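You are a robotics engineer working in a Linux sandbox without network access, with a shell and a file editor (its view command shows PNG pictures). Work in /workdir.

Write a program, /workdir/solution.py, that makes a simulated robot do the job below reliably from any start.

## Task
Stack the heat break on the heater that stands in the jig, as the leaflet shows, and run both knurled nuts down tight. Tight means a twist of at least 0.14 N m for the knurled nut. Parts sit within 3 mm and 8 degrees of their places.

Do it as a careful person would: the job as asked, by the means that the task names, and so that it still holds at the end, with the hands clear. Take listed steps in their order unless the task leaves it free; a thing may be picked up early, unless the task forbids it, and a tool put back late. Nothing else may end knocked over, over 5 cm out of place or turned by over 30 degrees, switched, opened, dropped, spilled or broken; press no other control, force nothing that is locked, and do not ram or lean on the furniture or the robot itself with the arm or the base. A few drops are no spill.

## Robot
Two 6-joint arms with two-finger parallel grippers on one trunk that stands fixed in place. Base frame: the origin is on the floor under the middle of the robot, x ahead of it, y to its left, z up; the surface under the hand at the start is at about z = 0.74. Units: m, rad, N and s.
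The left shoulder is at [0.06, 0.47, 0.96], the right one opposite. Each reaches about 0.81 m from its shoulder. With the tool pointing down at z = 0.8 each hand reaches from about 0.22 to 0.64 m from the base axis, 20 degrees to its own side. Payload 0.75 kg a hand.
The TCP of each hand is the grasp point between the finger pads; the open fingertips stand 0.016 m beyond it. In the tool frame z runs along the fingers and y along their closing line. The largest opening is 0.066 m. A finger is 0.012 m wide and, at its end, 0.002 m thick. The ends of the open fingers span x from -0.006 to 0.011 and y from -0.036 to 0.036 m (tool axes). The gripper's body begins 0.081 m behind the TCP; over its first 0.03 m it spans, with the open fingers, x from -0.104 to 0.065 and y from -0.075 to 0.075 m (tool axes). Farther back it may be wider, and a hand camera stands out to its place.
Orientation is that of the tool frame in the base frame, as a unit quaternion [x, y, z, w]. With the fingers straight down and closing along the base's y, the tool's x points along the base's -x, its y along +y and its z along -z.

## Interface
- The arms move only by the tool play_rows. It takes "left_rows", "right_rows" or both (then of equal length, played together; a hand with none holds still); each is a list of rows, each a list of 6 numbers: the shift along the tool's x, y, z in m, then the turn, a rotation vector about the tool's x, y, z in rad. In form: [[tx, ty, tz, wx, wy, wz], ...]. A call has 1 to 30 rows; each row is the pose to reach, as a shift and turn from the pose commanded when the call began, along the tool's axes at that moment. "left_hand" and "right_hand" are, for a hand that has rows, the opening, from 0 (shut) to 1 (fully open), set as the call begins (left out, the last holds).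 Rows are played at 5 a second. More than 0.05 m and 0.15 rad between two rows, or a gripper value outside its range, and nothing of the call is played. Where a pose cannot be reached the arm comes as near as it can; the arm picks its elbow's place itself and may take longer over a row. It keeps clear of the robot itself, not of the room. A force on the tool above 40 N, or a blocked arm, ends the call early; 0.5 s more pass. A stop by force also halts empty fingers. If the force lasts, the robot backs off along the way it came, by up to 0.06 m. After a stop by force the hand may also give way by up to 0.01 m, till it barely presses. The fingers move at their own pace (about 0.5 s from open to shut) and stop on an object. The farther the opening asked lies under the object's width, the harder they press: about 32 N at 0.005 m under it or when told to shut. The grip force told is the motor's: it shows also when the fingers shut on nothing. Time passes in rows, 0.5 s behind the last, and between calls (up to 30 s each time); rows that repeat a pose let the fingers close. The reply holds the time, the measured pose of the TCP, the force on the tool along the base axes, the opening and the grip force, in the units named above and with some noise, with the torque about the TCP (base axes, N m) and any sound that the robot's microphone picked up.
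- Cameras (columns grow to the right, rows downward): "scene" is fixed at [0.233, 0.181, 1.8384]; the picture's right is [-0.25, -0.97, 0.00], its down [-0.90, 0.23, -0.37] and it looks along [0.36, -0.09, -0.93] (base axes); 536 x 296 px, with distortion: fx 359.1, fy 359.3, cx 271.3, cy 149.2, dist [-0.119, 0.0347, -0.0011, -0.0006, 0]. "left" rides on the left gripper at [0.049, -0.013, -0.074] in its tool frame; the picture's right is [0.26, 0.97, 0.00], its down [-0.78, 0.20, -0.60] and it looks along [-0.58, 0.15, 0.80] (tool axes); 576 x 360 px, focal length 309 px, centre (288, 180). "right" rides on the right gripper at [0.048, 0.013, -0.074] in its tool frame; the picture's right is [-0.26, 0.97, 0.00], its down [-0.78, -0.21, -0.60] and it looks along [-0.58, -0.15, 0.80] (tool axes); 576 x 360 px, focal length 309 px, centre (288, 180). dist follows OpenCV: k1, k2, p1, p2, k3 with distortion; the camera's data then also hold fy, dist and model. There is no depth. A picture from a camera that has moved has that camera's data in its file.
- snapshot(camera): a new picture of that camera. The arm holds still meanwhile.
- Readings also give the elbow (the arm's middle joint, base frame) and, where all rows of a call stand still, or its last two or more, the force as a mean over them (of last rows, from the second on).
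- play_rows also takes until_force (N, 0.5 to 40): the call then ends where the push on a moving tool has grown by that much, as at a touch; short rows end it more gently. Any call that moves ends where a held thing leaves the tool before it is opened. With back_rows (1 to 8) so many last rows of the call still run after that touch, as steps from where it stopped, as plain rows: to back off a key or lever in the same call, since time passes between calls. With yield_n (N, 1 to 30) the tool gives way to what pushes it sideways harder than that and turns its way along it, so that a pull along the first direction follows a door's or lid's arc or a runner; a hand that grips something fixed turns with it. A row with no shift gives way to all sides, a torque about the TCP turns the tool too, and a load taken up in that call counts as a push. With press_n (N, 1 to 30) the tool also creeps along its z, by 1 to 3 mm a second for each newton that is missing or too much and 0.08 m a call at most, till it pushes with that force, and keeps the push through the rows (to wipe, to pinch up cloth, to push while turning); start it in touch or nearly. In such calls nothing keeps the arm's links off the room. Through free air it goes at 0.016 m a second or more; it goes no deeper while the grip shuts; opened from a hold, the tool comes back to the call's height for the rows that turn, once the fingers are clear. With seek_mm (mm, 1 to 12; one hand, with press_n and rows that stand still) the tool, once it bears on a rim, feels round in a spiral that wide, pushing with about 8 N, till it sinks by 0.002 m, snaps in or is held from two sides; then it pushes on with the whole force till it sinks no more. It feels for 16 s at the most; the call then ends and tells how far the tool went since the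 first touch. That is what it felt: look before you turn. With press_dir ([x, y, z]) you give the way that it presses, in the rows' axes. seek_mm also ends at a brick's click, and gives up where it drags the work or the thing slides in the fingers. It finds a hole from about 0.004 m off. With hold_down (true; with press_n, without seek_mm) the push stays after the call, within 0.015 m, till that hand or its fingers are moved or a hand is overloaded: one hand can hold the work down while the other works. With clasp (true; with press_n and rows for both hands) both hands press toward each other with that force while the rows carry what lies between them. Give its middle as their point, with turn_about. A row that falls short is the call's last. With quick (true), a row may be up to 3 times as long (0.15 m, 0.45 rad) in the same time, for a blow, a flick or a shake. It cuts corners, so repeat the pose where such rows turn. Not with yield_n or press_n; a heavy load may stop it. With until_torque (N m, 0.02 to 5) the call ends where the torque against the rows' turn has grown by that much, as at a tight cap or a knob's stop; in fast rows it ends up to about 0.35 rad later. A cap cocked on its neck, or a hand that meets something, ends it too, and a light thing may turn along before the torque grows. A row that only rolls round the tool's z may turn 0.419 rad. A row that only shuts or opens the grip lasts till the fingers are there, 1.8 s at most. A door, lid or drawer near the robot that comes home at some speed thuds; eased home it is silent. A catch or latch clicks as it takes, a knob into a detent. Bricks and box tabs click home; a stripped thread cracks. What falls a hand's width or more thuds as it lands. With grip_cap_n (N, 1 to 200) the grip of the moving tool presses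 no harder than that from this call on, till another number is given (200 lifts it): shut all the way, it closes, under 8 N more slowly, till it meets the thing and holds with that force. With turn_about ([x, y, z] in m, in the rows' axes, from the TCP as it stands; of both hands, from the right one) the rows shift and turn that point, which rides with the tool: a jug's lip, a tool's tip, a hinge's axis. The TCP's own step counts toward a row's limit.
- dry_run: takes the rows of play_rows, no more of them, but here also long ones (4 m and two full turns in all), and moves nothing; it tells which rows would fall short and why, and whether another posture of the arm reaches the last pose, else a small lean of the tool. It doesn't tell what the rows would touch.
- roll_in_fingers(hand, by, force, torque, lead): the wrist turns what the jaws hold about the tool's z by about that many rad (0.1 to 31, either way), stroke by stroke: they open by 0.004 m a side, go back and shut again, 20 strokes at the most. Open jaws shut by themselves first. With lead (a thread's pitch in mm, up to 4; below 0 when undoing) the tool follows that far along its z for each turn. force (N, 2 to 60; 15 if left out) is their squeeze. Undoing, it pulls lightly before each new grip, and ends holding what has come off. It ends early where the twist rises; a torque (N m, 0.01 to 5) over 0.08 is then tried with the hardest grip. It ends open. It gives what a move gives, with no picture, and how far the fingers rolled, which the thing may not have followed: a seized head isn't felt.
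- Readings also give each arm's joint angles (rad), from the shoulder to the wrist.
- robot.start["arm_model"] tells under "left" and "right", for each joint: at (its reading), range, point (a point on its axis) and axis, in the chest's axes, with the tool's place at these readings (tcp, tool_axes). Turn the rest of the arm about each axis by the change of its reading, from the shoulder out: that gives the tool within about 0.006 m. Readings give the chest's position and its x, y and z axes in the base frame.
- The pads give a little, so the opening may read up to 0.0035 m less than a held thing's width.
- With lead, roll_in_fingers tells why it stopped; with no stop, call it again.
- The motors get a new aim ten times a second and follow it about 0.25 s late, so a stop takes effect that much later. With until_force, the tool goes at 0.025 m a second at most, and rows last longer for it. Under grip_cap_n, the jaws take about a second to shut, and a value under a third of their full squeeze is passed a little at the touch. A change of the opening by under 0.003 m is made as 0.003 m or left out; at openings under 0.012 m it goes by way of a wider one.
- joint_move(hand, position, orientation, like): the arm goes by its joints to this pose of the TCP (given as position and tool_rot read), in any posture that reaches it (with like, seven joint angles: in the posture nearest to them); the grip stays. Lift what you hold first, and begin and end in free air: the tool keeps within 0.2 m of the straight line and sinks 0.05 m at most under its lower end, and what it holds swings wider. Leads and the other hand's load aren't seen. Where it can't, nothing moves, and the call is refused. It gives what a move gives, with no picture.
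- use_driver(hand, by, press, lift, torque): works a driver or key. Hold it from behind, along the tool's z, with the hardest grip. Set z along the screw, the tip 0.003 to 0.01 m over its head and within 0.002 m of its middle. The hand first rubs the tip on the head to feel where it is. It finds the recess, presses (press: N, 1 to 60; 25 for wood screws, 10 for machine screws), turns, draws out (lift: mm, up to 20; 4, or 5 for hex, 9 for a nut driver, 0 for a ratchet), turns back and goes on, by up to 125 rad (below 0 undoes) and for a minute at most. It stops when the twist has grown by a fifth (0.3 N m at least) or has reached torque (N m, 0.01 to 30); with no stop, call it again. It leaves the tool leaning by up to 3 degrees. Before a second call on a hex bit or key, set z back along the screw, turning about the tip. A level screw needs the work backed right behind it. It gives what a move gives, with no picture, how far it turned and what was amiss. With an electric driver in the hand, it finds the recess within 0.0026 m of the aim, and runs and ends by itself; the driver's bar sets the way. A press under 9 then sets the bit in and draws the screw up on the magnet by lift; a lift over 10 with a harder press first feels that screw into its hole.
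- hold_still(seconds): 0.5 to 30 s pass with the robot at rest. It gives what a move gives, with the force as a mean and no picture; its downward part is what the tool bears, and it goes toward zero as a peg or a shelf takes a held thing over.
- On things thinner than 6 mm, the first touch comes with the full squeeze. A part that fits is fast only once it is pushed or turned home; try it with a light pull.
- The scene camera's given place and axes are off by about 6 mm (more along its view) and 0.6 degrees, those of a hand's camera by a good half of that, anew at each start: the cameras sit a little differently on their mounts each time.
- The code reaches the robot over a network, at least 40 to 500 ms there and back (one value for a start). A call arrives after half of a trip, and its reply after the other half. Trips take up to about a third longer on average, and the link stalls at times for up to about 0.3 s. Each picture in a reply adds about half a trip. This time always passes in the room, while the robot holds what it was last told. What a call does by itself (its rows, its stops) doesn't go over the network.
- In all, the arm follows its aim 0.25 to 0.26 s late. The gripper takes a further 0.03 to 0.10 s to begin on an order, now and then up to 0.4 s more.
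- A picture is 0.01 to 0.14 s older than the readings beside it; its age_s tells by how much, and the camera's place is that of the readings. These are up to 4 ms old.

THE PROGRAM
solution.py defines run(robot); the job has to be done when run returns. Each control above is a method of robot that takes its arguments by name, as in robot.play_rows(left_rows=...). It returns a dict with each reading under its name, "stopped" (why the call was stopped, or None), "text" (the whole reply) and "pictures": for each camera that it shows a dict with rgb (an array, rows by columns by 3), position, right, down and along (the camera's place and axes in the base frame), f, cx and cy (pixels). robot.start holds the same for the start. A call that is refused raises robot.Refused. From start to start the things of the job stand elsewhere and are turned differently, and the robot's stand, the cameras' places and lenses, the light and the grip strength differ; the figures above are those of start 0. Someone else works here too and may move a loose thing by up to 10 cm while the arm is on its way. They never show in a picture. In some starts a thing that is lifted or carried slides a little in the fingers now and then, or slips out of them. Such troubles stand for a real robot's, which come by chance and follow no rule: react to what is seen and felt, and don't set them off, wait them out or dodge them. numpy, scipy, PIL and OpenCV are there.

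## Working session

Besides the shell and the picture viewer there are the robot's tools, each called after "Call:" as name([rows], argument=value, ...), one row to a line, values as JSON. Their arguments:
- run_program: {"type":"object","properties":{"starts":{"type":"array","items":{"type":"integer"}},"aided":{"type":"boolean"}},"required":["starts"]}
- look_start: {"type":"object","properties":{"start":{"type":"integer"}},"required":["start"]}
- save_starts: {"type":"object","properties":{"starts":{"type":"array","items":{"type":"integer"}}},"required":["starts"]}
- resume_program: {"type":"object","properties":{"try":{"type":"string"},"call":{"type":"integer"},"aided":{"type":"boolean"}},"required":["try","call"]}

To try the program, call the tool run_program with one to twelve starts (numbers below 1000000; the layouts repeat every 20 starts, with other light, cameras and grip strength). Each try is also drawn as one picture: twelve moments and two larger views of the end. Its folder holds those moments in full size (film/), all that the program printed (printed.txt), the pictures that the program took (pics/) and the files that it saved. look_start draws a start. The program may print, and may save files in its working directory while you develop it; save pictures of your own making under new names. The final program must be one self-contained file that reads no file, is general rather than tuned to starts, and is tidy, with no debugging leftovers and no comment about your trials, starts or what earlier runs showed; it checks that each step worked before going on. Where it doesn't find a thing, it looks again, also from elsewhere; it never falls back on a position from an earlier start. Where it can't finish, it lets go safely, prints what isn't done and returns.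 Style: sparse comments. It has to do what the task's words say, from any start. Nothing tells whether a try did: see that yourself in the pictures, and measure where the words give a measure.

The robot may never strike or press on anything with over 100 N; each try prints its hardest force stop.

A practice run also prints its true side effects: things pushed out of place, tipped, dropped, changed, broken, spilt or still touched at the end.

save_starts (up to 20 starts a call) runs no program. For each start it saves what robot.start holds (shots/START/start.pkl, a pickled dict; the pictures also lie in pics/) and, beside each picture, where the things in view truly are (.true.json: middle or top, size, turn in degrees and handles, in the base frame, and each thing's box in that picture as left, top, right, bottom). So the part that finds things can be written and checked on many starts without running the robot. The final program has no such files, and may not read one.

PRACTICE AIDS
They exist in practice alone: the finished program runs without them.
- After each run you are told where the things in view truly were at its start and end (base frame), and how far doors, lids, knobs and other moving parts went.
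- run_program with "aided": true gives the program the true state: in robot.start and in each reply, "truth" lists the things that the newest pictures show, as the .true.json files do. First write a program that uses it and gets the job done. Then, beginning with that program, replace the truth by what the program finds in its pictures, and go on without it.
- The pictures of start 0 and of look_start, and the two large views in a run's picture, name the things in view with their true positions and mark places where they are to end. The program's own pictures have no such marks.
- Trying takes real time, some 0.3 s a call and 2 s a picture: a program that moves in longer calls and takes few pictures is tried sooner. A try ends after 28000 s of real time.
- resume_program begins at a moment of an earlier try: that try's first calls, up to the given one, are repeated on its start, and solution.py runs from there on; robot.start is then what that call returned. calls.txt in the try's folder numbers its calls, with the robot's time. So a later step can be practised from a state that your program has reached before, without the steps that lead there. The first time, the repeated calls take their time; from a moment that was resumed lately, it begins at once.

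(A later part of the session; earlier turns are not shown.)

```bash
cd /workdir && cat src/e_arm.py src/f_cell.py
```

```text
# ---------------------------------------------------------------- arms

UPPER_ARM, FOREARM, HAND_LENGTH = np.array([0.05955, 0, 0.3]), 0.3, 0.1998
FLANGE = np.array([[0, 0, 1.0], [0, 1, 0], [-1, 0, 0]])
JOINT_RANGE = np.array([[-3.0, -1.75, 0.42, -2.95, 0.12, -2.95], [3.0, 1.17, 3.0, 2.95, 2.14, 2.95]])
GRIP_FORCE = 15
ERROR_SPREAD = np.r_[np.full(6, 0.03), spread((25, 25, 10), (0.7, 0.7, 2)), spread(4, 0.4)]


class Trouble(Exception):
    pass


def hand_axes(heading, tilt, roll=0.0):
    """Fingers tilted from straight down toward a heading; with no roll they close level, the camera below them."""
    return rot(UP * heading) @ rot([0, np.pi - tilt, 0]) @ rot(UP * roll)


def pinching(point, heading, tilt):
    axes = hand_axes(heading, tilt)
    return Pose(point - axes @ PINCH, axes)


class Lag:
    """Learns how far each joint comes to rest from its command, by its load and the way it last turned."""

    def __init__(self):
        self.weights = np.array([[0, 0, 5, 0], [0, 2.5, 4, 1.1], [0, 2, 4, 1],
                                 [0, 1, 3, 0], [0, 7, 2, 1], [0, 0, 4, 0]]) * MM
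        self.doubt = np.tile(np.diag(np.array([4, 2, 3, 1]) * MM) ** 2, (6, 1, 1))

    @staticmethod
    def terms(load, way):
        return np.c_[np.ones(6), load, -way, -way * np.abs(load)]

    def expected(self, load, way):
        return (self.weights * self.terms(load, way)).sum(1)

    def learn(self, load, way, moved, lag):
        self.doubt += np.diag(np.array([2, 0, 1, 0]) * MM) ** 2 * min(1.0, 0.02 + np.abs(moved).max())
        for i, terms in enumerate(self.terms(load, way)):
            surprise = lag[i] - self.weights[i] @ terms
            if way[i] * moved[i] > 0.002 or way[i] * surprise < 0:
                gain = self.doubt[i] @ terms / (terms @ self.doubt[i] @ terms + (0.0012 if i == 0 else 0.003) ** 2)
                self.weights[i] += gain * surprise
                self.doubt[i] -= np.outer(gain, terms @ self.doubt[i])


class Arm:
    def __init__(self, robot, side, on_reply):
        self.robot, self.side, self.on_reply = robot, side, on_reply
        model = robot.start["arm_model"][side]
        self.sign = model["axis"][0][2]
        self.shoulder = Pose(np.add(model["point"][1], robot.start["chest position"]).round(3))
        self.errors = np.zeros(18)
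        self.sightings = {}
        self.lag = Lag()
        self.command = None
        self.read(robot.start)
        self.mount = self.chain(self.q)[0].inv() @ View(robot.start, side).pose
        self.home = Pose(self.shoulder([0.22, self.sign * 0.14, 0.12]), hand_axes(self.sign * 20 * DEG, 0))

    def chain(self, q, base=None):
        base = base or self.shoulder
        p, R, axes, points = base.p, base.R, [], []
        x, y = np.eye(3)[:2]
        for axis, angle, link in ((self.sign * UP, q[0], 0 * x), (y, q[1], UPPER_ARM), (y, q[2] - np.pi / 2, 0 * x),
                                  (self.sign * x, q[3], FOREARM * x), (y, q[4], 0 * x),
                                  (self.sign * x, q[5], HAND_LENGTH * x)):
            axes.append(R @ axis)
            points.append(p)
            R = R @ rot(axis * angle)
            p = p + R @ link
        return Pose(p, R @ FLANGE), np.array(axes), np.array(points)

    def tool_at(self, q):
        return self.chain(q + self.errors[:6], self.shoulder + self.errors[6:12])[0]

    def joints_for(self, tool):
        """The joint readings that put the true tool at a pose, or None if it is out of reach."""
        local = (self.shoulder + self.errors[6:12]).inv() @ tool
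        wrist = local.p - HAND_LENGTH * local.R[:, 2]
        upper, crook = np.linalg.norm(UPPER_ARM), np.arctan2(UPPER_ARM[0], UPPER_ARM[2])
        bend = np.arccos(np.clip((wrist @ wrist - upper ** 2 - FOREARM ** 2) / (2 * upper * FOREARM), -1, 1))
        lift = np.arctan2(flat(wrist), wrist[2]) - np.arctan2(FOREARM * np.sin(bend), upper + FOREARM * np.cos(bend))
        M = (rot(UP * bearing(wrist)) @ rot([0, lift + bend - np.pi / 2, 0])).T @ local.R @ FLANGE.T
        q = np.array([self.sign * bearing(wrist), lift - crook, bend + crook, self.sign * np.arctan2(M[1, 0], -M[2, 0]),
                      np.arccos(np.clip(M[0, 0], -1, 1)), self.sign * np.arctan2(M[0, 1], M[0, 2])]) - self.errors[:6]
        return q if np.all((q > JOINT_RANGE[0]) & (q < JOINT_RANGE[1])) else None

    @property
    def tool(self):
        return self.tool_at(self.q)

    pose = tool

    @property
    def lens(self):
        return self.mount + self.errors[12:]

    @property
    def camera(self):
        return self.tool @ self.lens

    def toward(self, point):
        return bearing(point - self.shoulder.p)

    def hand(self, tool=None, gap=None):
        tool, gap = tool or self.tool, self.gap if gap is None else gap
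        return [Body(FINGERS[s], tool @ Pose((0, s * gap / 2, 0))) for s in (1, -1)] + [Body(PALM, tool)]

    def clearance(self, tool, gap, points):
        return min(body.distance(points) for body in self.hand(tool, gap))

    def looking_at(self, point, distance, heading, tilt, roll=0.0):
        axes = hand_axes(heading, tilt, roll)
        return Pose(point - axes @ self.lens([0, 0, distance]), axes)

    def calibrate(self):
        """Fit joint offsets, shoulder and camera mount to the camera poses found in pictures, discounting odd ones."""
        for tolerance in (np.inf, np.inf, 100, 30, 10, 10):
            H, pull = np.diag(ERROR_SPREAD ** -2.0), -self.errors / ERROR_SPREAD ** 2
            base = self.shoulder + self.errors[6:12]
            for view, (q, information) in self.sightings.items():
                tool, axes, points = self.chain(q + self.errors[:6], base)
                expected = tool @ self.lens
                miss = view.pose - expected
                J = np.c_[np.r_[np.cross(axes, expected.p - points).T, axes.T], np.eye(6), np.kron(np.eye(2), tool.R)]
                J[:3, 9:12] = np.cross(np.eye(3), expected.p - base.p).T
                weight = np.linalg.inv(np.linalg.inv(information + np.eye(6)) + np.diag(spread(0.25, 0.06) ** 2))
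                weight /= 1 + miss @ weight @ miss / tolerance
                H += J.T @ weight @ J
                pull += J.T @ weight @ miss
            self.errors = self.errors + np.linalg.solve(H, pull)

    def read(self, reply):
        q = np.delete(reply[self.side + "_joint angles"], 2)
        told = Pose(reply[self.side + "_position"], Rotation.from_quat(reply[self.side + "_tool_rot"]).as_matrix())
        pose, axes, points = self.chain(q)
        # The pose is told more finely than the joint angles are.
        noise = spread(0.1, 0.05)
        J = np.r_[np.cross(axes, pose.p - points).T, axes.T] / noise[:, None]
        self.q = q + np.linalg.solve(J.T @ J + np.eye(6) / 0.0006 ** 2, J.T @ ((told - pose) / noise))
        self.gap = reply[self.side + "_finger_gap"]
        self.reply = reply

    def load(self, q):
        pose, axes, points = self.chain(q)
        weights = ((8, (points[1] + points[2]) / 2, 1), (8, (points[2] + points[4]) / 2, 2), (9, pose([-0.015, 0, -0.11]), 5))
        return sum(weight * (axes * np.cross(UP, at - points)).sum(1) * (np.arange(6) <= last) for weight, at, last in weights)

    def anchor(self):
        """Rows count from the commanded pose, which no reading tells: set it."""
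        self.command = self.chain(self.q - self.lag.expected(self.load(self.q), np.zeros(6)))[0]
        with suppress(self.robot.Refused):
            self.on_reply(self.robot.joint_move(hand=self.side, position=self.command.p.tolist(),
                                                orientation=Rotation.from_matrix(self.command.R).as_quat().tolist(),
                                                like=np.insert(self.q, 2, 0).tolist()))

    def play(self, poses, gap=None, **options):
        if gap is not None:
            options[self.side + "_hand"] = float(min(gap / FULL_GAP, 1))
        while poses:
            steps = [self.command.inv() @ pose for pose in poses[:30]]
            rows = [np.r_[step.p, rotvec(step.R)].round(7).tolist() for step in steps]
            rows = list(takewhile(lambda row: np.linalg.norm(row[3:]) < 2.4, rows))
            try:
                reply = self.robot.play_rows(**{self.side + "_rows": rows}, **options)
            except self.robot.Refused as refusal:
                self.command = None
                raise Trouble(f"a move of the {self.side} arm was refused: {refusal}")
            stop = reply["stopped"] or "out of reach" in reply["text"] and "out of reach"
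            self.command, poses = None if stop else poses[len(rows) - 1], poses[len(rows):]
            self.on_reply(reply)
            if stop:
                raise Trouble(f"the {self.side} arm stopped: {stop}")

    def follow(self, path, free=True, **options):
        """Play a path of joint readings, each joint's command leading it by its expected lag."""
        if self.command is None:
            self.anchor()
        start = self.q
        path = np.array([start] + list(path))
        steps = np.diff(path, axis=0)
        ways = np.sign(steps) * (np.abs(steps).sum(0) > np.array([0.3, 0.8, 1, 2, 1.5, 4]) * MM)
        commands = [q - self.lag.expected(self.load(q), way) for q, way in zip(path, np.r_[ways[:1], ways])]
        self.play([self.chain(q)[0] for q in commands + commands[-1:]], **options)
        if free:
            self.lag.learn(self.load(self.q), ways[-1], self.q - start, self.q - commands[-1])

    def glide(self, tool, speed=0.1, straight=True, **options):
        """Go to a true pose, along a straight line or else by the joints, easing in and out."""
        start, goal = self.tool, self.joints_for(tool)
        if goal is None:
            raise Trouble(f"the {self.side} arm cannot reach {tool.p.round(3)}")
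        twist = tool - start
        seconds = max(np.linalg.norm(twist[:3]) / speed, np.abs(goal - self.q).max() / 0.7)
        for n in range(int(seconds * 5) + 2, 400):
            shares = np.interp(np.arange(1, n + 1) / n, [0, 0.12, 0.75, 0.9, 1], [0, 0.07, 0.87, 0.98, 1])
            path = [self.joints_for(start + twist * s) if straight else self.q + (goal - self.q) * s for s in shares]
            if any(q is None for q in path):
                return self.glide(tool, speed, False, **options)
            poses = [start] + [self.tool_at(q) for q in path]
            hops = np.array([b - a for a, b in zip(poses, poses[1:])]).reshape(-1, 2, 3)
            if np.all(np.linalg.norm(hops, axis=2) < [0.028, 0.095]):
                return self.follow(path, **options)

    def settle(self, tool):
        for _ in range(5):
            self.glide(tool, 0.04)
            miss = tool(PINCH) - self.tool(PINCH)
            if np.linalg.norm(miss) < 1.2 * MM:
                break
        if np.linalg.norm(miss) > 3 * MM:
            raise Trouble(f"the {self.side} hand does not get to its place")

    def grip(self, gap, force=GRIP_FORCE):
        if self.command is None:
            self.anchor()
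        self.play([self.command] * (7 if gap == 0 else 3), gap, grip_cap_n=force)


# ---------------------------------------------------------------- what is where

class Part(Body):
    """A part of the kit, riding on the board, the heater or a hand."""

    def __init__(self, kind, pose, carrier):
        super().__init__(kind.solids, pose)
        self.kind, self.origin = kind, pose
        self.ride(carrier)

    def ride(self, carrier):
        self.carrier, self.offset = carrier, carrier.pose.inv() @ self.pose

    @property
    def middle(self):
        return self.pose(UP * self.kind.height / 2)


class Cell:
    def __init__(self, robot):
        self.robot = robot
        self.arms = [Arm(robot, side, self.read) for side in ("left", "right")]
        self.board, self.heater = Body(BOARD, Pose()), Body(HEATER, Pose())
        self.parts, self.greys = [], {}

    def read(self, reply):
        for arm in self.arms:
            arm.read(reply)
        self.update()
        for part in self.parts:
            if part.carrier in self.arms and part.carrier.gap < 0.65 * part.kind.width:
                self.parts.remove(part)
                raise Trouble(f"the {part.kind.name} slipped out of the fingers")

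    def update(self):
        for part in self.parts:
            part.pose = part.carrier.pose @ part.offset

    def on(self, carrier):
        return [part for part in self.parts if part.carrier is carrier]

    def other(self, arm):
        return self.arms[arm is self.arms[0]]

    def obstacles(self, but=None):
        bodies = [self.board, self.heater] + self.on(self.board) + self.on(self.heater)
        return np.vstack([body.cloud() for body in bodies if body is not but])

    def view(self, arm=None):
        camera = arm.side if arm else "scene"
        bodies = [self.board, self.heater] + self.parts + [b for a in self.arms if a is not arm for b in a.hand()]
        return View(self.robot.snapshot(camera=camera), camera, arm and arm.camera, bodies, arm.hand()[:2] if arm else ())

    def find_board(self, views):
        self.board.pose = self.heater.pose = Pose()
        attitudes = [upright(UP * BOARD_TOP, yaw) for yaw in np.arange(0, 180, 2) * DEG]
        fits = []
        for pose in Plan(views, (0.55, 0), (0.5, 0.7), 5 * MM).matches(BOARD[:1], attitudes, 3):
            for turn in (0, np.pi):
                board = Body(BOARD, pose @ Pose(R=rot(UP * turn)))
                fit = Fit(views, [board], {board: (board.pose, spread((20, 20, 2), (0.1, 0.1, 3)))})
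                fits.append((fit.support(board), *board.pose.p[:2], board.pose.yaw))
        support, x, y, yaw = max(fits, default=np.zeros(4))
        self.board.pose = upright((x, y, BOARD_TOP), yaw)
        self.heater.pose = self.board.pose @ HEATER_IN_JIG
        return support > 0.45

    def sight_camera(self, arm):
        """Take a picture of the kit and learn from it where the arm's camera truly is."""
        view, kit = self.view(arm), [self.board, self.heater]
        reach, rolls = (36, 3) if arm.sightings else (70, 8)
        aim_camera(view, kit, reach, np.arange(-rolls, rolls + 1) * DEG)
        fit = Fit([view], kit, {view: (view.pose, spread(15, 4))}, 6)
        if fit.support(self.board) > 0.6:
            arm.sightings[view] = arm.q, fit.information
            arm.calibrate()

    def review_sightings(self, arm):
        """Fit each picture again, from where all of them together put its camera."""
        for _ in range(2):
            for view, (q, _) in arm.sightings.items():
                view.pose = arm.tool_at(q) @ arm.lens
                fit = Fit([view], [self.board, self.heater], {view: (view.pose, spread(5, 1))})
                arm.sightings[view] = q, fit.information
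            arm.calibrate()
        views, arm.sightings = list(arm.sightings), {}
        return views

    def sight_board(self, views):
        fit = Fit(views, [self.board], {self.board: (self.board.pose, spread((10, 10, 0), (0, 0, 2)))}, 6)
        self.heater.pose = self.board.pose @ HEATER_IN_JIG
        self.update()
        return fit.support(self.board) > 0.55

    def sight_stack(self, arms):
        """Take pictures of the stack and place the heater as the first arm sees it."""
        views = [self.view(arm) for arm in arms]
        priors = {view: (view.pose, spread(0.6, 0.12)) for view in views[1:]}
        priors[self.heater] = self.board.pose @ HEATER_IN_JIG, spread((2, 2, 0.7), (0.25, 0.25, 1))
        for _ in range(2):
            if Fit(views, [self.heater], priors, 4).support(self.heater) > 0.55:
                self.update()
                return views
            aim_body(views[0], self.heater, 8 * MM)
        raise Trouble("the heater is not where it was")

    def sight_part(self, arm, part, reach):
        """Check that a part still lies where it was seen, and place it as this arm sees it."""
        view, expected = self.view(arm), part.pose
        aim_body(view, part, reach)
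        if Fit([view], [part], {part: (expected, spread((2, 2, 0.1), (0, 0, 3)))}, 4).support(part) < 0.55:
            self.parts.remove(part)
            raise Trouble(f"the {part.kind.name} is not where it was")
        part.ride(part.carrier)

    def sight_load(self, part):
        """Find how a part that is held over the stack sits in the fingers, where it may have slid or swung."""
        arm, expected, fits = part.carrier, part.pose, []
        views = self.sight_stack([arm, self.other(arm)])
        pinch = arm.tool @ Pose(PINCH)
        for swing in (None, 0, 10, -10, 20, -20):
            if swing is not None:
                part.pose = pinch @ Pose(R=rot([0, swing * DEG, 0])) @ pinch.inv() @ expected
                for view in views + views[:1]:
                    aim_body(view, part, 6 * MM)
            fits.append((Fit(views, [part], {part: (part.pose, spread(2, 4))}, 4).support(part), part.pose))
            if fits[-1][0] > 0.85:
                break
        support, part.pose = max(fits, key=lambda fit: fit[0])
        if support < 0.55:
            raise Trouble(f"the {part.kind.name} is not seen in the fingers")
        # Small parts show their lean too poorly to be trusted over the way they were taken.
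        if not part.kind.is_ring and (expected.inv() @ part.pose).lean < 5 * DEG:
            Fit(views, [part], {part: (Pose(part.pose.p, expected.R), spread(1, 0.2))})
        part.ride(arm)

    def find_on_pin(self, seat, arms):
        kind, views, fits = seat.kind, self.sight_stack(arms), []
        for z in np.arange(seat.z, seat.top + 1.5 * MM, 2.5 * MM):
            part = Part(kind, self.heater.pose @ seat.pose(z), self.heater)
            lean = 6 if fits else 1
            fit = Fit(views, [part], {part: (part.pose, spread((0.4, 0.4, 1), (lean, lean, 1)))})
            fits.append((fit.support(part) * (self.colour(kind, part.pose, views) in (kind.colour, None)), part))
            if fits[0][0] > 0.75:
                break
        support, part = max(fits, key=lambda fit: fit[0])
        part.ride(self.heater)
        return part if support > 0.5 else None

    def colour(self, kind, pose, views):
        face = kind.upper_face(pose)
        found = [view.colours(face, [Body(kind.solids, pose)]) / self.greys[view.camera]
                 for view in views if unit(view.pose.p - face[0])[2] > 0.2]
        if sum(map(len, found)) < 5:
            return None
        r, g, b = np.median(np.vstack(found), axis=0) + 0.01
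        tint = np.array([(r + g + b) / 3, (r - g) / (r + g), (g - b) / (g + b)])
        return min(COLOURS, key=lambda name: np.linalg.norm((tint - COLOURS[name]) * [0.3, 1, 1]))

    def candidates(self, kind, plan):
        on_board = np.all(np.abs(self.board.pose.inv()(plan.grid)[..., :2]) < BOARD[0].corners[-1, :2], axis=-1)
        on_stand = np.zeros_like(on_board)
        for at in kind.stands:
            on_stand |= np.linalg.norm((plan.grid - self.board.pose(np.r_[at, 0] * MM))[..., :2], axis=-1) < 5 * MM
        for floor, allowed in ((BOARD_TOP + STAND_HEIGHT * MM, on_stand), (BOARD_TOP, on_board & ~on_stand),
                               (TABLE_TOP, ~on_board)):
            for poses in kind.ways_to_rest() if allowed.any() else ():
                yield from plan.matches(kind.solids, [pose + UP * floor for pose in poses], 8, allowed)

    def take_stock(self, wanted, views):
        """Find the loose parts: the best matches that do not overlap, as many of each kind as are wanted."""
        for view in views:
            view.bodies = [body for body in view.bodies if body not in self.on(self.board)]
        plan, found = Plan(views, self.board.pose.p - (0.04, 0, 0), (0.29, 0.44), MM), []
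        for kind in dict.fromkeys(wanted):
            for pose in self.candidates(kind, plan):
                near = sorted(views, key=lambda v: -v.scale(pose.p) * v.sees(kind.upper_face(pose)).mean())[:4]
                if self.colour(kind, pose, near) == kind.colour:
                    part = Part(kind, pose, self.board)
                    fit = Fit(near, [part], {part: (pose, spread((2, 2, 0.15), (0.2, 0.2, 8)))})
                    found.append((fit.support(part), part))
                if sum(part.kind is kind and support > 0.8 for support, part in found) == wanted.count(kind):
                    break
        self.parts, missing = [part for part in self.parts if part.carrier is not self.board], list(wanted)
        for support, part in sorted(found, key=lambda match: -match[0]):
            free = all(flat(part.middle - other.middle) > 0.8 * (part.kind.radius + other.kind.radius)
                       for other in self.on(self.board))
            if support > 0.68 and free and part.kind in missing:
                missing.remove(part.kind)
                part.ride(self.board)
                self.parts.append(part)
        return missing
```

```bash
cd /workdir && cat src/g_job.py
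```

```text
# ---------------------------------------------------------------- the job

TILT = 48 * DEG
OVER_STUDS = 60 * MM
NUT_OPENING = 31 * MM
TIGHT = 0.14

# Looks at the kit: the point (ahead of the board's middle, toward the arm's side, up; m), the camera's distance,
# and the hand's heading, tilt and roll (degrees).
OVERVIEW = [((0, 0.08, 0), 0.45, 0, 0, 0), ((0, 0.17, 0), 0.34, 10, -10, 35), ((0, 0.17, 0), 0.3, -25, -15, -35),
            ((0, 0.17, 0), 0.25, 0, 15, 0)]
CALIBRATION = OVERVIEW[:1] + [((0.01, 0, 0.167), 0.25, 0, 15, 0), ((0.01, 0, 0.167), 0.18, 0, 38, 0),
                              ((0.01, 0, 0.167), 0.24, 10, 60, 130), ((0, 0.17, 0), 0.36, 10, 25, 140)] + OVERVIEW[1:]
SEARCH = [((-0.13, 0.03, 0), 0.3, 0, -15, 0), ((-0.2, 0.2, 0), 0.33, 0, -20, 0), ((-0.1, 0.35, 0), 0.33, 0, -20, 0),
          ((0.1, 0.3, 0), 0.36, 0, -5, 0), ((0.1, 0.03, 0), 0.33, 35, 15, 0)]


class Job(Cell):
    def __init__(self, robot):
        super().__init__(robot)
        self.seats = list(LEAFLET)
        self.tight, self.free_twists = set(), {}
        self.stock_is_known, self.last_tried = False, None

    def porch(self, arm):
        heading = arm.toward(self.heater.pose.p)
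        return pinching(self.heater.pose.p + 0.09 * UP - 0.11 * level(heading + arm.sign * 25 * DEG), heading, TILT)

    def travel(self, arm, goal, gap=None):
        """Go to a pose by the shortest route that keeps the hand and its load clear."""
        start, load = arm.tool, self.on(arm)
        if np.linalg.norm((goal - start) / spread(6, 3)) < 1 and gap is None:
            return
        clouds = [self.obstacles(), np.vstack([body.cloud() for body in self.other(arm).hand()])]

        def room(tool):
            bodies = arm.hand(tool, max(arm.gap, gap or 0)) + [Body(part.solids, tool @ part.offset) for part in load]
            return np.array([min(body.distance(cloud) for body in bodies) for cloud in clouds])

        @cache
        def squeeze(a, b):
            qa, qb = arm.q if a is start else arm.joints_for(a), arm.joints_for(b)
            if qa is None or qb is None:
                return np.inf
            return max(np.maximum(wanted - room(arm.tool_at(q)), 0).sum() for q in np.linspace(qa, qb, 20))

        wanted = np.minimum(np.minimum(room(start), room(goal)) - 3 * MM, 25 * MM)
        stops = product(([], [start + 0.06 * UP]), ([], [self.porch(arm)], [arm.home]), ([], [goal + 0.06 * UP]))
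        best = np.inf, [goal]
        for route in sorted((sum(via, []) + [goal] for via in stops), key=len):
            best = min(best, (max(map(squeeze, [start] + route, route)), route), key=lambda option: option[0])
            if best[0] == 0:
                break
        for pose in best[1]:
            arm.glide(pose, 0.16, False, gap=gap)

    def watch(self, arm):
        point = self.heater.pose(30 * MM * UP)
        self.travel(arm, arm.looking_at(point, 0.2, arm.toward(point) + arm.sign * 22 * DEG, 30 * DEG),
                    FULL_GAP if arm.gap < 0.9 * FULL_GAP else None)

    def tour(self, arm, looks):
        self.travel(self.other(arm), self.other(arm).home)
        for (ahead, aside, up), distance, heading, tilt, roll in looks:
            point = self.board.pose.p + (ahead, -arm.sign * aside, up)
            tool = arm.looking_at(point, distance, arm.toward(point) + arm.sign * heading * DEG, tilt * DEG,
                                  arm.sign * roll * DEG)
            if arm.joints_for(tool) is not None:
                self.travel(arm, tool, FULL_GAP)
                yield

    def calibrate(self, arm):
        for _ in self.tour(arm, CALIBRATION):
            self.sight_camera(arm)
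        views = self.review_sightings(arm)
        if len(views) < 6:
            raise Trouble(f"the {arm.side} camera does not find the kit")
        self.greys[arm.side] = np.median(np.vstack([view.colours(self.board.cloud()) for view in views]), axis=0)
        return views

    def survey(self):
        for arm in self.arms:
            self.travel(arm, arm.home, FULL_GAP)
        if not self.find_board([self.view()]) and not self.find_board([self.view(arm) for arm in [None] + self.arms]):
            raise Trouble("the kit board is not found")
        self.update()
        return [view for arm in self.arms for view in self.calibrate(arm)]

    def look_around(self):
        views = [self.view(arm) for arm in self.arms if len(self.greys) == 2 for _ in self.tour(arm, OVERVIEW)]
        if not views or not self.sight_board(views):
            views = self.survey()
        wanted = [seat.kind for seat in self.seats]
        if self.take_stock(wanted, views):
            views += [self.view(arm) for arm in self.arms for _ in self.tour(arm, SEARCH)]
            if wanted[0] in self.take_stock(wanted, views):
                raise Trouble(f"a {wanted[0].name} is not found")
        self.stock_is_known = True

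    def holding(self, grasp, seat, z, heading):
        """The tool pose that holds a part upright over its seat, with its foot at height z."""
        turn = heading - bearing((self.heater.pose @ grasp).R[:, 2])
        if seat.kind.is_ring:
            turn -= wrap(turn, np.pi / 2)
        return self.heater.pose @ seat.pose(z, turn) @ grasp

    def choose_grasp(self, part, seat):
        """An arm, the way up to take the part and the tool's pose on it, such that the arm can also set it down."""
        kind, obstacles, options = part.kind, self.obstacles(part), []
        flips = [Pose(), kind.flip][:1 + kind.reversible]
        for arm, flip, tilt, spin in product(self.arms, flips, (48, 52, 44, 58), range(0, 360, 5)):
            grasp = pinching(UP * kind.grip_height, spin * DEG, tilt * DEG)
            tool = part.pose @ flip @ grasp
            if tool.R[2, 2] > -0.4 or abs(tool.R[2, 1]) > 0.1:
                continue
            path = [tool @ Pose(-back * UP) for back in (0, 0.02, 0.07)] + [tool + 0.04 * UP]
            heading = arm.toward(self.heater.pose.p)
            joints = [arm.joints_for(pose) for pose in path + [self.holding(grasp, seat, OVER_STUDS, heading)]]
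            if any(q is None for q in joints):
                continue
            room = min(arm.clearance(pose, min(kind.width + 14 * MM, FULL_GAP), obstacles) for pose in path)
            elbow, wrist = np.min(joints, axis=0)[[2, 4]]
            cost = (max(0, 10 - room / MM) + 10 * max(0, 0.3 - wrist) + 10 * max(0, 0.7 - elbow) + 20 * abs(tool.R[2, 1])
                    + 0.3 * abs(wrap(bearing(tool.R[:, 2]) - heading)) + 10 * abs(tilt * DEG - TILT)
                    + 15 * kind.is_ring * abs(wrap((spin - 45) * DEG, np.pi / 2)) + 10 * flat(tool.p - arm.shoulder.p))
            if room > 0.5 * MM:
                options.append((cost, arm, flip, grasp))
        if not options:
            raise Trouble(f"the {kind.name} lies where no hand can take it")
        return min(options, key=lambda option: option[0])[1:]

    def pick(self, part, seat):
        arm, flip, grasp = self.choose_grasp(part, seat)
        part.offset = part.offset @ flip
        self.update()
        self.watch(self.other(arm))
        self.travel(arm, part.pose @ grasp @ Pose(-70 * MM * UP), FULL_GAP)
        self.sight_part(arm, part, 5 * MM)
        arm.glide(part.pose @ grasp @ Pose(-12 * MM * UP), 0.06, gap=part.kind.width + 14 * MM)
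        arm.settle(part.pose @ grasp)
        self.sight_part(arm, part, 2 * MM)
        arm.grip(0)
        if abs(arm.gap + MM - part.kind.width) > 3 * MM:
            raise Trouble(f"the fingers missed the {part.kind.name}")
        part.pose = part.origin = part.pose + arm.tool.R[:, 1] * -arm.tool.inv()(part.middle)[1]
        part.ride(arm)
        arm.glide(arm.tool + 40 * MM * UP, 0.05)
        return arm

    def choose_descent(self, part, seat, gap):
        """The heading that lets the fingers take the part lowest down its pin, and how low that is."""
        arm, grasp, options = part.carrier, part.offset.inv(), []
        obstacles = self.obstacles()
        obstacles = obstacles[obstacles[:, 2] > self.heater.pose.p[2] - 0.1]
        for swerve in [0] if part.kind.is_ring else np.arange(-24, 25, 6) * DEG:
            heading, low = arm.toward(self.heater.pose.p) + swerve, seat.top
            if any(arm.joints_for(self.holding(grasp, seat, z, heading)) is None for z in (seat.z, OVER_STUDS + 0.01)):
                continue
            while low > seat.z + 1.4 * MM and all(
                    arm.clearance(self.holding(grasp, seat, low - MM, heading), opening, obstacles) > 1.5 * MM
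                    for opening in (gap, part.kind.width)):
                low -= MM
            options.append((low + 8 * MM * abs(swerve), heading, low))
        if not options:
            raise Trouble(f"the {part.kind.name} sits too crooked in the fingers")
        return min(options)[1:]

    def misfit(self, part, seat):
        """How far a part's holes are from their pins, sideways."""
        pose = (self.heater.pose @ seat.pose(0)).inv() @ part.pose
        turned = part.kind.is_ring * STUD_CIRCLE * MM * abs(wrap(pose.yaw, np.pi / 2))
        return np.hypot(abs(pose.p[0]) + turned, pose.p[1])

    def height(self, part):
        return self.heater.pose.inv()(part.pose.p)[2]

    def thread(self, part, seat, heading):
        """Bring a held part over its pin and down onto it."""
        def lower(z, speed, **options):
            part.carrier.glide(self.holding(part.offset.inv(), seat, z, heading), speed, **options)

        for _ in range(8):
            for _ in range(6):
                lower(seat.top + 3 * MM, 0.04)
                if self.misfit(part, seat) < 0.55 * MM:
                    break
            self.sight_load(part)
            if self.misfit(part, seat) < 0.85 * MM:
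                lower(seat.top - 4.5 * MM, 0.01, free=False)
                self.sight_load(part)
                if self.height(part) < seat.top - 2.2 * MM and self.misfit(part, seat) < 2 * MM:
                    return
                lower(seat.top + 6 * MM, 0.03, free=False)
                self.sight_load(part)
        raise Trouble(f"the {part.kind.name} does not go onto its pin")

    def set_down(self, part, seat):
        arm, gap = part.carrier, part.kind.width + 7 * MM
        heading, _ = self.choose_descent(part, seat, gap)
        self.travel(arm, self.holding(part.offset.inv(), seat, OVER_STUDS, heading))
        self.sight_load(part)
        heading, low = self.choose_descent(part, seat, gap)
        self.thread(part, seat, heading)
        for _ in range(3):
            arm.glide(self.holding(part.offset.inv(), seat, low, heading), 0.02, free=False)
            if self.height(part) < low + 2.5 * MM:
                break
            self.sight_load(part)
        self.parts.remove(part)
        arm.grip(gap)
        arm.glide(self.holding(part.offset.inv(), seat, OVER_STUDS + 5 * MM, heading), 0.05)

    def back_off(self):
        """Bring both hands into free air; what they hold goes back to where it was taken."""
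        for arm in self.arms:
            if not self.on(arm) and arm.reply[arm.side + "_grip_force"] > 2:
                arm.grip(arm.gap + 8 * MM)
            if arm.clearance(arm.tool, arm.gap, self.obstacles()) < 25 * MM:
                rises = [arm.tool + rise * MM * UP for rise in range(60, 0, -10)]
                arm.glide(next((pose for pose in rises if arm.joints_for(pose) is not None), rises[-1]), 0.04, free=False)
            arm.anchor()
            for part in self.on(arm):
                self.travel(arm, part.origin @ part.offset.inv() + 40 * MM * UP)
                arm.glide(part.origin @ part.offset.inv() + MM * UP, 0.03, free=False)
                self.parts.remove(part)
                arm.grip(part.kind.width + 10 * MM)
                arm.glide(arm.tool + 40 * MM * UP, 0.05)
        for arm in self.arms:
            self.travel(arm, arm.home, FULL_GAP)

    def sits(self, part, seat):
        return part is not None and self.height(part) < seat.z + 1.8 * MM and part.offset.lean < 6 * DEG

    def fill(self, seat):
        part = None
        if seat is self.last_tried:
            for arm in self.arms:
                self.watch(arm)
            with suppress(Trouble):
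                part = self.find_on_pin(seat, self.arms)
        if not self.sits(part, seat):
            if part:
                self.parts.append(part)
            else:
                if not self.stock_is_known:
                    self.look_around()
                loose = [part for part in self.on(self.board) if part.kind is seat.kind]
                part = min(loose, key=lambda part: part.pose.p[0] - 0.1 * abs(part.pose.p[1]))
            arm, self.last_tried = self.pick(part, seat), seat
            self.set_down(part, seat)
            part = self.find_on_pin(seat, [arm, self.other(arm)])
            if not self.sits(part, seat):
                raise Trouble(f"the {seat.kind.name} has not come to rest in its seat")
        if seat.kind is NUT:
            self.parts.append(part)
        else:
            self.heater.solids = self.heater.solids + [solid.moved(part.offset.p) for solid in part.solids]

    def nut_grasp(self, arm, nut, swing, lift=0.0):
        return pinching(nut.pose.p + (NUT.grip_height - MM + lift) * UP, arm.toward(nut.pose.p) + swing, TILT)

    def sight_nut(self, arm, nut):
        views = self.sight_stack([arm])
        if Fit(views, [nut], {nut: (nut.pose, spread((0.3, 0.3, 1), 0.1))}).support(nut) < 0.5:
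            raise Trouble("the nut is not seen on its stud")
        nut.offset = Pose(np.r_[nut.offset.p[:2], self.height(nut)])
        self.update()

    def stroke(self, arm, nut, span, force, step):
        """Grip the nut, swing the hand clockwise round it, let go and swing back. Returns the twist that was felt."""
        path = [arm.joints_for(self.nut_grasp(arm, nut, swing)) for swing in np.linspace(span, -span, int(2 * span / step) + 2)]
        arm.follow(path[:1] + path, False, gap=NUT.width - 8 * MM, grip_cap_n=force, quick=True)
        twist = arm.reply[arm.side + "_torque"][2]
        arm.follow(path[-1:] * (force > GRIP_FORCE) + path[::-1], False, gap=NUT_OPENING, quick=True)
        return twist

    def tighten(self, nut):
        arm = min(self.arms, key=lambda arm: flat(nut.pose.p - arm.shoulder.p))

        def in_reach(swing):
            q = arm.joints_for(self.nut_grasp(arm, nut, swing))
            return q is not None and q[2] > 0.62

        span = max((s for s in np.arange(12, 47, 2) * DEG if in_reach(s) and in_reach(-s)), default=10 * DEG)
        self.travel(self.other(arm), self.other(arm).home)
        self.travel(arm, self.nut_grasp(arm, nut, span, 25 * MM), NUT_OPENING)
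        self.sight_nut(arm, nut)
        arm.glide(self.nut_grasp(arm, nut, span), 0.05)
        free, heights = self.free_twists.setdefault(nut, []), []
        while self.height(nut) > NUT_DOWN + 0.8 * MM or not free:
            free += [self.stroke(arm, nut, span, 12, 0.2) for _ in range(2)]
            self.sight_nut(arm, nut)
            heights.append(self.height(nut))
            if len(heights) > 5 and heights[-6] - heights[-1] < 0.4 * MM:
                break
        twists = []
        while len(twists) < 3 or np.median(twists[-3:]) < 1.2 * TIGHT or twists[-1] < 1.2 * TIGHT:
            if len(twists) == 16:
                raise Trouble("the nut does not come tight")
            twists.append(self.stroke(arm, nut, span, 34, 0.12) - np.median(free))
            self.sight_nut(arm, nut)
        arm.glide(self.nut_grasp(arm, nut, span, 25 * MM), 0.05)
        if self.height(nut) > NUT_DOWN + 1.5 * MM:
            raise Trouble("the nut binds above its washer")
        self.tight.add(nut)

    def persist(self, step, subject):
        for attempts_left in range(5, -1, -1):
            try:
                return step(subject)
            except Trouble as trouble:
                if not attempts_left:
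                    raise
                print(f"Trying again: {trouble}.")
                self.stock_is_known = False
                self.withdraw()

    def withdraw(self):
        for _ in range(3):
            with suppress(Trouble):
                return self.back_off()

    def work(self):
        while self.seats:
            self.persist(self.fill, self.seats[0])
            self.seats.pop(0)
        first, second = self.on(self.heater)
        # The second nut presses the stack together, which may slacken the first.
        for nut in (first, second, first):
            self.persist(self.tighten, nut)


def run(robot):
    job = Job(robot)
    try:
        job.work()
    except Trouble as trouble:
        undone = [f"put on the {seat.kind.name}" for seat in job.seats] + [f"tighten {2 - len(job.tight)} of the nuts"]
        print(f"Giving up: {trouble}. Not done: {', '.join(undone)}.")
    job.withdraw()
```

```bash
cd /workdir && cat dev/hook.py dev/lib.py dev/mk.py dev/ed.py dev/ov.py dev/ovs.py dev/stat.py dev/kinsim.py; ls runs | tail -20
```

```text
# ---- dev hooks
import pickle, time, traceback, io, base64, zlib
np.set_printoptions(precision=2, suppress=True, linewidth=200)
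OUT, LOG, CALLS, CHECK, PICS, FITS, TRUTH, T0 = [], {}, [0], {}, {}, [], {}, time.time()
def say(*a):
    OUT.append(' '.join(' '.join(str(x).split()) if isinstance(x, np.ndarray) else '%.2f' % x if isinstance(x, float) else str(x) for x in a))
_print = print
class Counted:
    def __init__(s, robot): s._r = robot; s.start = robot.start; s.Refused = robot.Refused; s.truth = None; s.t = 0
    def __getattr__(s, n):
        f = getattr(s._r, n)
        def g(**k):
            CALLS[0] += 1
            try: r = f(**k)
            except s.Refused as e: say('  !refused', CALLS[0], n, e); raise
            if r.get('truth'): s.truth = TRUTH[CALLS[0]] = r['truth']
            if n == 'snapshot':
                p = dict(r['pictures'][k['camera']]); p['rgb'] = cv2.imencode('.png', np.asarray(p['rgb'], np.uint8))[1]; PICS[CALLS[0]] = p
            else:
                s.t = r['time_s']
                extra = [l for l in r.get('text', '').split('\n') if l and not l.startswith(('left_', 'right_', 'time_s', 'chest'))]
                if r.get('stopped') or any(w in l for l in extra for w in ('sound', 'heard', 'short', 'reach', 'itself')): say('  !call', CALLS[0], n, r.get('stopped'), '|'.join(extra)[:400])
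            return r
        return g
class Pk(pickle.Pickler):
    def persistent_id(s, o):
        if isinstance(o, Counted): return 'robot'
        if isinstance(o, type) and globals().get(o.__name__) is o and o.__module__ == __name__: return o.__name__
        if isinstance(o, Kind): return next(k for k, v in globals().items() if v is o and k.isupper())
        if isinstance(o, Seat): return 'LEAFLET[%d]' % LEAFLET.index(o)
        if o is BOARD: return 'BOARD'
def checkpoint(obj, tag=None):
    b = io.BytesIO(); Pk(b).dump(obj); CHECK[(CALLS[0], tag) if tag else CALLS[0]] = zlib.compress(b.getvalue())
def unpack(blob, robot):
    class U(pickle.Unpickler):
        def persistent_load(s, k): return robot if k == 'robot' else eval(k)
    return U(io.BytesIO(zlib.decompress(blob))).load()
def restore(robot):
    if 'STATE' not in globals(): return None
    CALLS[0] = STATE[0]
    return unpack(base64.b64decode(STATE[1]), robot)
_fit = Fit.__init__
def fit_init(s, views, bodies, *a):
    _fit(s, views, bodies, *a); FITS.append('/'.join('%.2f' % s.support(bodies[0], v) for v in views[:2]))
Fit.__init__ = fit_init
_view = Cell.view
VIEWS = []
def view_(s, *a):
    v = _view(s, *a); v.call = CALLS[0]; VIEWS.append(v); del VIEWS[:-2]; return v
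Cell.view = view_
def tell(c, part):
    t = c.robot.truth
    if not t or part is None: return ''
    x = [x for x in t if part.kind.name.split()[0] in x['name'] and part.kind.name.split()[-1] in x['name']]
    if not x: return 'T none'
    m = c.heater.pose.inv()(part.middle); H = [h for h in t if 'heater' in h['name']]
    H = upright(np.array(H[0]['centre']) + [0, 0, .0522], H[0]['yaw'] * DEG) if H else Pose([.554, -.008, .9022])
    x = min(x, key=lambda x: np.linalg.norm(H.inv()(x['centre']) - m))
    return 'T %s y%s t%s' % (' '.join('%.1f' % v for v in (H.inv()(x['centre']) - m) / MM), x.get('yaw'), x.get('tilt'))
def rel(c, part):
    P = c.heater.pose.inv() @ part.pose
    return np.r_[P.p / MM, P.lean / DEG, wrap(P.yaw, np.pi / 2) / DEG * part.kind.is_ring].round(1)
def spy(cls, name, after, keep=False):
    f = getattr(cls, name)
    def g(s, *a, **k):
        n = CALLS[0]; k0 = len(FITS); before = [x.pose for x in a if isinstance(x, Part)]; r = None
        if keep: checkpoint((s, a), name)
        try:
            r = f(s, *a, **k); return r
        finally:
            part = r if isinstance(r, Part) else next((x for x in a if isinstance(x, Part)), None)
            try:
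                d = part.pose - before[0] if before else np.zeros(6)
                say(' ', n, name, *FITS[k0:][:8] * keep, *after(s, a, r, part, np.r_[d[:3] / MM, d[3:] / DEG].round(1)))
                for v in VIEWS * keep:
                    if v.call > n: LOG[v.call] = dict(tag=name, uv=[v.project(b.pose(v.outline(b)[0])).astype(np.float32) for b in (s.heater, part) if b])
            except Exception as e: say('  spy', name, repr(e))
    setattr(cls, name, g)
spy(Cell, 'sight_part', lambda c, a, r, p, d: ('d', d, tell(c, p)), True)
spy(Cell, 'sight_load', lambda c, a, r, p, d: ('d', d, 'at', rel(c, p), tell(c, p)), True)
spy(Cell, 'find_on_pin', lambda c, a, r, p, d: (p and rel(c, p), tell(c, p)), True)
spy(Job, 'sight_nut', lambda c, a, r, p, d: (rel(c, p)[2], tell(c, p)), True)
spy(Cell, 'take_stock', lambda c, a, r, p, d: ('missing', [k.name for k in r], [(p.kind.name.split()[0], *(c.board.pose.inv()(p.middle) / MM).round().astype(int).tolist(), round(p.pose.lean / DEG)) for p in c.on(c.board)] if CALLS[0] > 70 else ''))
spy(Job, 'calibrate', lambda c, a, r, p, d: (len(a[0].sightings), FITS[-8:]))
spy(Job, 'choose_grasp', lambda c, a, r, p, d: (r[0].side, 'tilt', 180 - r[2].lean / DEG, 'head', bearing((p.pose @ r[1] @ r[2]).R[:, 2]) / DEG))
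spy(Job, 'pick', lambda c, a, r, p, d: ('gap', r and r.gap / MM))
spy(Job, 'choose_descent', lambda c, a, r, p, d: (r[0] / DEG, r[1] / MM))
spy(Job, 'set_down', lambda c, a, r, p, d: ('released at', rel(c, p)))
_follow = Arm.follow
FT = []
def follow_(s, *a, **k):
    _follow(s, *a, **k); FT.append((np.array(s.reply[s.side + '_ft_force']), np.array(s.reply[s.side + '_torque']), s.gap / MM, s.reply[s.side + '_grip_force']))
Arm.follow = follow_
spy(Job, 'stroke', lambda c, a, r, p, d: (round(a[2] / DEG), a[3], *FT[-2]))
_persist = Job.persist
def persist_(s, step, subject):
    def logged(x):
        checkpoint(s); say('STEP', CALLS[0], step.__name__, 14 - len(s.seats), x.kind.name, 't', s.robot.t, 'real', int(time.time() - T0))
        if step.__name__ == 'tighten' and globals().get('NO_NUTS'): raise SystemExit
        return step(x)
    return _persist(s, logged, subject)
Job.persist = persist_
def finish():
    pickle.dump(dict(log=LOG, check=CHECK, pics=PICS, truth=TRUTH), open('dbg.pkl', 'wb'))
    open('out.txt', 'w').write('\n'.join(OUT) + '\n')
_run = run
def main(robot):
    job = restore(robot)
    if job: Job.__init__ = lambda s, r: None; Job.__new__ = lambda cls, r: job
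    _run(robot)
def run(robot):
    globals()['print'] = lambda *a: (say('PRINT', CALLS[0], *a), _print(*a))
    r = Counted(robot)
    try: main(r)
    except SystemExit: pass
    except Exception: say(traceback.format_exc())
    say('END', CALLS[0], 't', r.t, 'real', int(time.time() - T0)); finish()
import glob,sys,json
sys.path.insert(0,'/workdir/dev')
SRC=''.join(open(f).read() for f in sorted(glob.glob('/workdir/src/[a-y]_*.py')))+open('/workdir/dev/hook.py').read()
open('/tmp/src_all.py','w').write(SRC)
exec(compile(SRC,'/tmp/src_all.py','exec'))
from mont import mont
def draw(v, bodies, sc=2, tag='', crop=None):
    im=cv2.resize(v.rgb[:,:,::-1].astype(np.uint8),None,fx=sc,fy=sc,interpolation=cv2.INTER_CUBIC)
    for k,b in enumerate(bodies):
        for u in (v.project(b.pose(v.outline(b)[0]))+.5)*sc-.5: cv2.circle(im,(int(round(u[0])),int(round(u[1]))),0 if sc<2.5 else 1,(0,255,255) if k==len(bodies)-1 else (255,0,255),-1)
    if crop:
        c=v.project(bodies[-1].pose.p)*sc; w=int(crop*sc)
        x=int(np.clip(c[0]-w/2,0,im.shape[1]-w));y=int(np.clip(c[1]-w/2,0,im.shape[0]-w));im=im[y:y+w,x:x+w]
    im=im[::-1,::-1].copy()
    cv2.putText(im,str(tag),(3,12),0,0.45,(0,255,255),1)
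    return im
def dbg(run): return pickle.load(open(f'/workdir/runs/{run}/dbg.pkl','rb'))
class Fake:
    Refused=KeyError; start=None
    def __init__(s,D): s.D=D
    def snapshot(s,camera):
        p=dict(s.D['pics'][CALLS[0]]); p['rgb']=cv2.imdecode(p['rgb'],1); return dict(pictures={camera:p},truth=s.D['truth'].get(CALLS[0]))
def at_call(D,key):
    CALLS[0]=key[0] if isinstance(key,tuple) else key
    return unpack(D['check'][key],Counted(Fake(D)))
LAY=[(SLEEVE,-70,225,0),(SLEEVE,-15,225,0),(BROWN_RING,75,130,12),(SPACER,-70,170,0),(SPACER,-70,120,0),(SPACER,-15,170,0),(SPACER,-15,120,0),(STEEL_RING,75,220,12),(BLACK_RING,75,-130,12),(COLLAR,75,-220,0),(WASHER,-70,-120,12),(WASHER,-15,-120,12),(NUT,-70,-185,0),(NUT,-15,-185,0)]
import sys,glob,pickle,base64
# usage: mk.py (experiment.py | 'python text') [RUNFOLDER CALL];  mk.py final
s=''.join(open(f).read() for f in sorted(glob.glob('/workdir/src/[a-y]_*.py')))
if sys.argv[1]!='final':
    s+=open('/workdir/dev/hook.py').read()+(open(sys.argv[1]).read() if sys.argv[1].endswith('.py') else sys.argv[1]+'\n')
if len(sys.argv)>2:
    c=pickle.load(open(glob.glob(f'/workdir/runs/{sys.argv[2]}/dbg.pkl')[0],'rb'))['check'][int(sys.argv[3])]
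    s+='\nSTATE=(%s,%r)\n'%(sys.argv[3],base64.b64encode(c))
open('/workdir/solution.py','w').write(s)
compile(s,'s','exec')
def sub(f,a,b):
    f='/workdir/'+f; s=open(f).read(); assert s.count(a)==1,(f,a,s.count(a)); open(f,'w').write(s.replace(a,b))
import pickle,glob,cv2,numpy as np,sys
sys.path.insert(0,'/workdir/dev')
from mont import mont
# usage: ov.py RUNFOLDER cols scale "[call numbers]" [cropw croph] ; crop is centred on last body's outline; pictures are turned upright
D=pickle.load(open(f'/workdir/runs/{sys.argv[1]}/dbg.pkl','rb'))
cols=int(sys.argv[2]);sc=float(sys.argv[3]);ims=[]
for i in eval(sys.argv[4]):
    if i not in D['pics']: continue
    d=D['log'].get(i,dict(tag='',uv=[]));im=cv2.imdecode(D['pics'][i]['rgb'],1)[:,:,::-1];im=(255*(im/255.)**.75).astype(np.uint8)
    im=cv2.resize(im,None,fx=sc,fy=sc,interpolation=cv2.INTER_CUBIC)
    for k,uv in enumerate(d['uv']):
        for u in (uv+.5)*sc-.5: cv2.circle(im,(int(round(u[0])),int(round(u[1]))),0 if sc<2.5 else 1,(0,255,255) if k==len(d['uv'])-1 else (255,0,255),-1)
    if len(sys.argv)>5:
        w,h=int(int(sys.argv[5])*sc),int(int(sys.argv[6])*sc)
        c=d['uv'][-1].mean(0)*sc if len(d['uv']) and len(d['uv'][-1]) else np.array([288,100])*sc
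        x=int(np.clip(c[0]-w/2,0,im.shape[1]-w));y=int(np.clip(c[1]-h/2,0,im.shape[0]-h));im=im[y:y+h,x:x+w]
    im=im[::-1,::-1].copy();cv2.putText(im,f"{i} {d['tag']}",(3,12),0,0.45,(0,255,255),1);ims.append(im)
mont(ims,cols,'/workdir/pics/m.png')
import subprocess,sys,cv2
sys.path.insert(0,'/workdir/dev')
from mont import mont
# usage: ovs.py RUN cols scale "[(start,call),...]" cw ch
ims=[]
for s,c in eval(sys.argv[4]):
    subprocess.run(['python3','/workdir/dev/ov.py',f'{sys.argv[1]}_start{s}','1',sys.argv[3],f'[{c}]']+sys.argv[5:]); im=cv2.imread('/workdir/pics/m.png'); cv2.putText(im,f's{s}',(3,26),0,.45,(0,255,255),1); ims.append(im)
mont(ims,int(sys.argv[2]),'/workdir/pics/m.png')
import sys,glob,re,numpy as np
R={}
for f in sorted(glob.glob(f'/workdir/runs/{sys.argv[1]}_start*/out.txt')):
    cur=None
    for l in open(f):
        w=l.split()
        if l.startswith('STEP'): cur=R.setdefault((int(w[3]),w[4]),dict(load=[],n=[],pin=[],part=[],gap=[],H=[])); cur['n'].append(0)
        elif len(w)>3 and w[1]=='sight_load' and '/' in w[3]:
            fits=[[float(y) for y in x.split('/')] for x in w[2:] if '/' in x]; cur['H'].append(fits[0]); cur['load'].append(fits[1]); cur['n'][-1]+=1
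        elif len(w)>3 and w[1]=='find_on_pin' and '[' in l: cur['pin'].append([float(y) for y in w[3].split('/')]+[float(x) for x in l.split('[')[1].split(']')[0].split()][2:4])
        elif len(w)>3 and w[1]=='sight_part' and float(w[2])>.5: cur['part'].append(float(w[2]))
        elif len(w)>3 and w[1]=='pick' and w[3]!='None': cur['gap'].append(float(w[3]))
f=lambda x:'/'.join('%.2f'%v for v in np.atleast_1d(x)).replace('0.','.') 
for k,r in sorted(R.items()):
    if r['load'] and r['pin']: print(*k,'looks %.1f max %d'%(np.mean([n for n in r['n'] if n]),max(r['n'])),'H',f(np.min(r['H'],0)),'load',f(np.min(r['load'],0)),f(np.median(r['load'],0)),'pin',f(np.min(r['pin'],0)[:2]),'z %.1f-%.1f lean %.1f'%(np.min(r['pin'],0)[2],*np.max(r['pin'],0)[2:]),'part',min(r['part']),'gap',min(r['gap']),max(r['gap']))
# runs the job's logic on an ideal kinematic robot, perception stubbed out
exec(open('/workdir/dev/lib.py').read())
class Kin:
    Refused=KeyError
    def __init__(s,n):
        s.start=pickle.load(open(f'/workdir/shots/{n}/start.pkl','rb')); s.r={k:v for k,v in s.start.items() if k!='pictures'}; s.r['text']=''; s.r['stopped']=None
        s.A={d:Arm(s,d,None) for d in('left','right')}; s.cmd={}; s.width=0
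    def go(s,d,P):
        a=s.A[d]; s.cmd[d]=P; R=JOINT_RANGE.copy(); JOINT_RANGE[0]-=.12; JOINT_RANGE[1]+=.12; q=a.joints_for(P); JOINT_RANGE[:]=R
        s.r[d+'_joint angles']=np.insert(q,2,0); s.r[d+'_position']=P.p; s.r[d+'_tool_rot']=Rotation.from_matrix(P.R).as_quat(); return dict(s.r)
    def joint_move(s,hand,position,orientation,like): return s.go(hand,Pose(position,Rotation.from_quat(orientation).as_matrix()))
    def play_rows(s,**k):
        d='left' if 'left_rows' in k else 'right'; rows=np.array([[0]*6]+k[d+'_rows']); P=[Pose(r[:3],rot(r[3:])) for r in rows]
        hop=np.linalg.norm(np.array([b-a for a,b in zip(P,P[1:])]).reshape(-1,2,3),axis=2).max(0); assert np.all(hop<np.array([.05,.15])*(3 if k.get('quick') else 1)),hop
        if d+'_hand' in k: s.r[d+'_finger_gap']=k[d+'_hand']*FULL_GAP or s.width-MM
        s.r['time_s']+=len(rows)*.2+.6; s.r[d+'_torque']=[0,0,.3*(k.get('grip_cap_n',0)>20)]
        return s.go(d,s.cmd[d]@P[-1])
def stub(lay):
    def look(s):
        s.board.pose=Pose([.544+DX,-.008,.75]); s.heater.pose=s.board.pose@HEATER_IN_JIG
        for a in s.arms: s.travel(a,a.home)
        for a in s.arms: print('looks',[len(list(s.tour(a,L))) for L in (CALIBRATION,SEARCH)])
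        s.parts=[Part(k,s.board.pose@P,s.board) for k,P in lay]; s.stock_is_known=True
    Job.look_around=look
    def sp(s,a,p,r): s.robot._r.width=p.kind.width
    Cell.sight_part=sp; Cell.sight_load=lambda s,p:None
    Cell.find_on_pin=lambda s,seat,arms:Part(seat.kind,s.heater.pose@seat.pose(seat.z),s.heater)
    def sn(s,a,n): n.offset=n.offset+UP*-MM*(n.offset.p[2]>.034); s.update()
    Job.sight_nut=sn
DX=0
if __name__=='__main__':
    DX=float(sys.argv[2])
    stub([(k,Pose(np.array(x)*MM)) for k,*x in LAY])
    spy(Job,'travel',lambda c,a,r,p,d:(a[0].side,CALLS[0]))
    r=Counted(Kin(int(sys.argv[1])))
    try: _run(r)
    finally: print('\n'.join(l for l in OUT if 'stroke' not in l and not ('travel' in l and int(l.split()[-1])-int(l.split()[0])<2) and 'pick' not in l and 'set_down' not in l))
018_start13
018_start14
018_start15
018_start2
018_start3
018_start5
018_start7
018_start8
019_start0
019_start1
019_start10
019_start11
019_start2
019_start3
019_start4
019_start5
019_start6
019_start7
019_start8
019_start9
```

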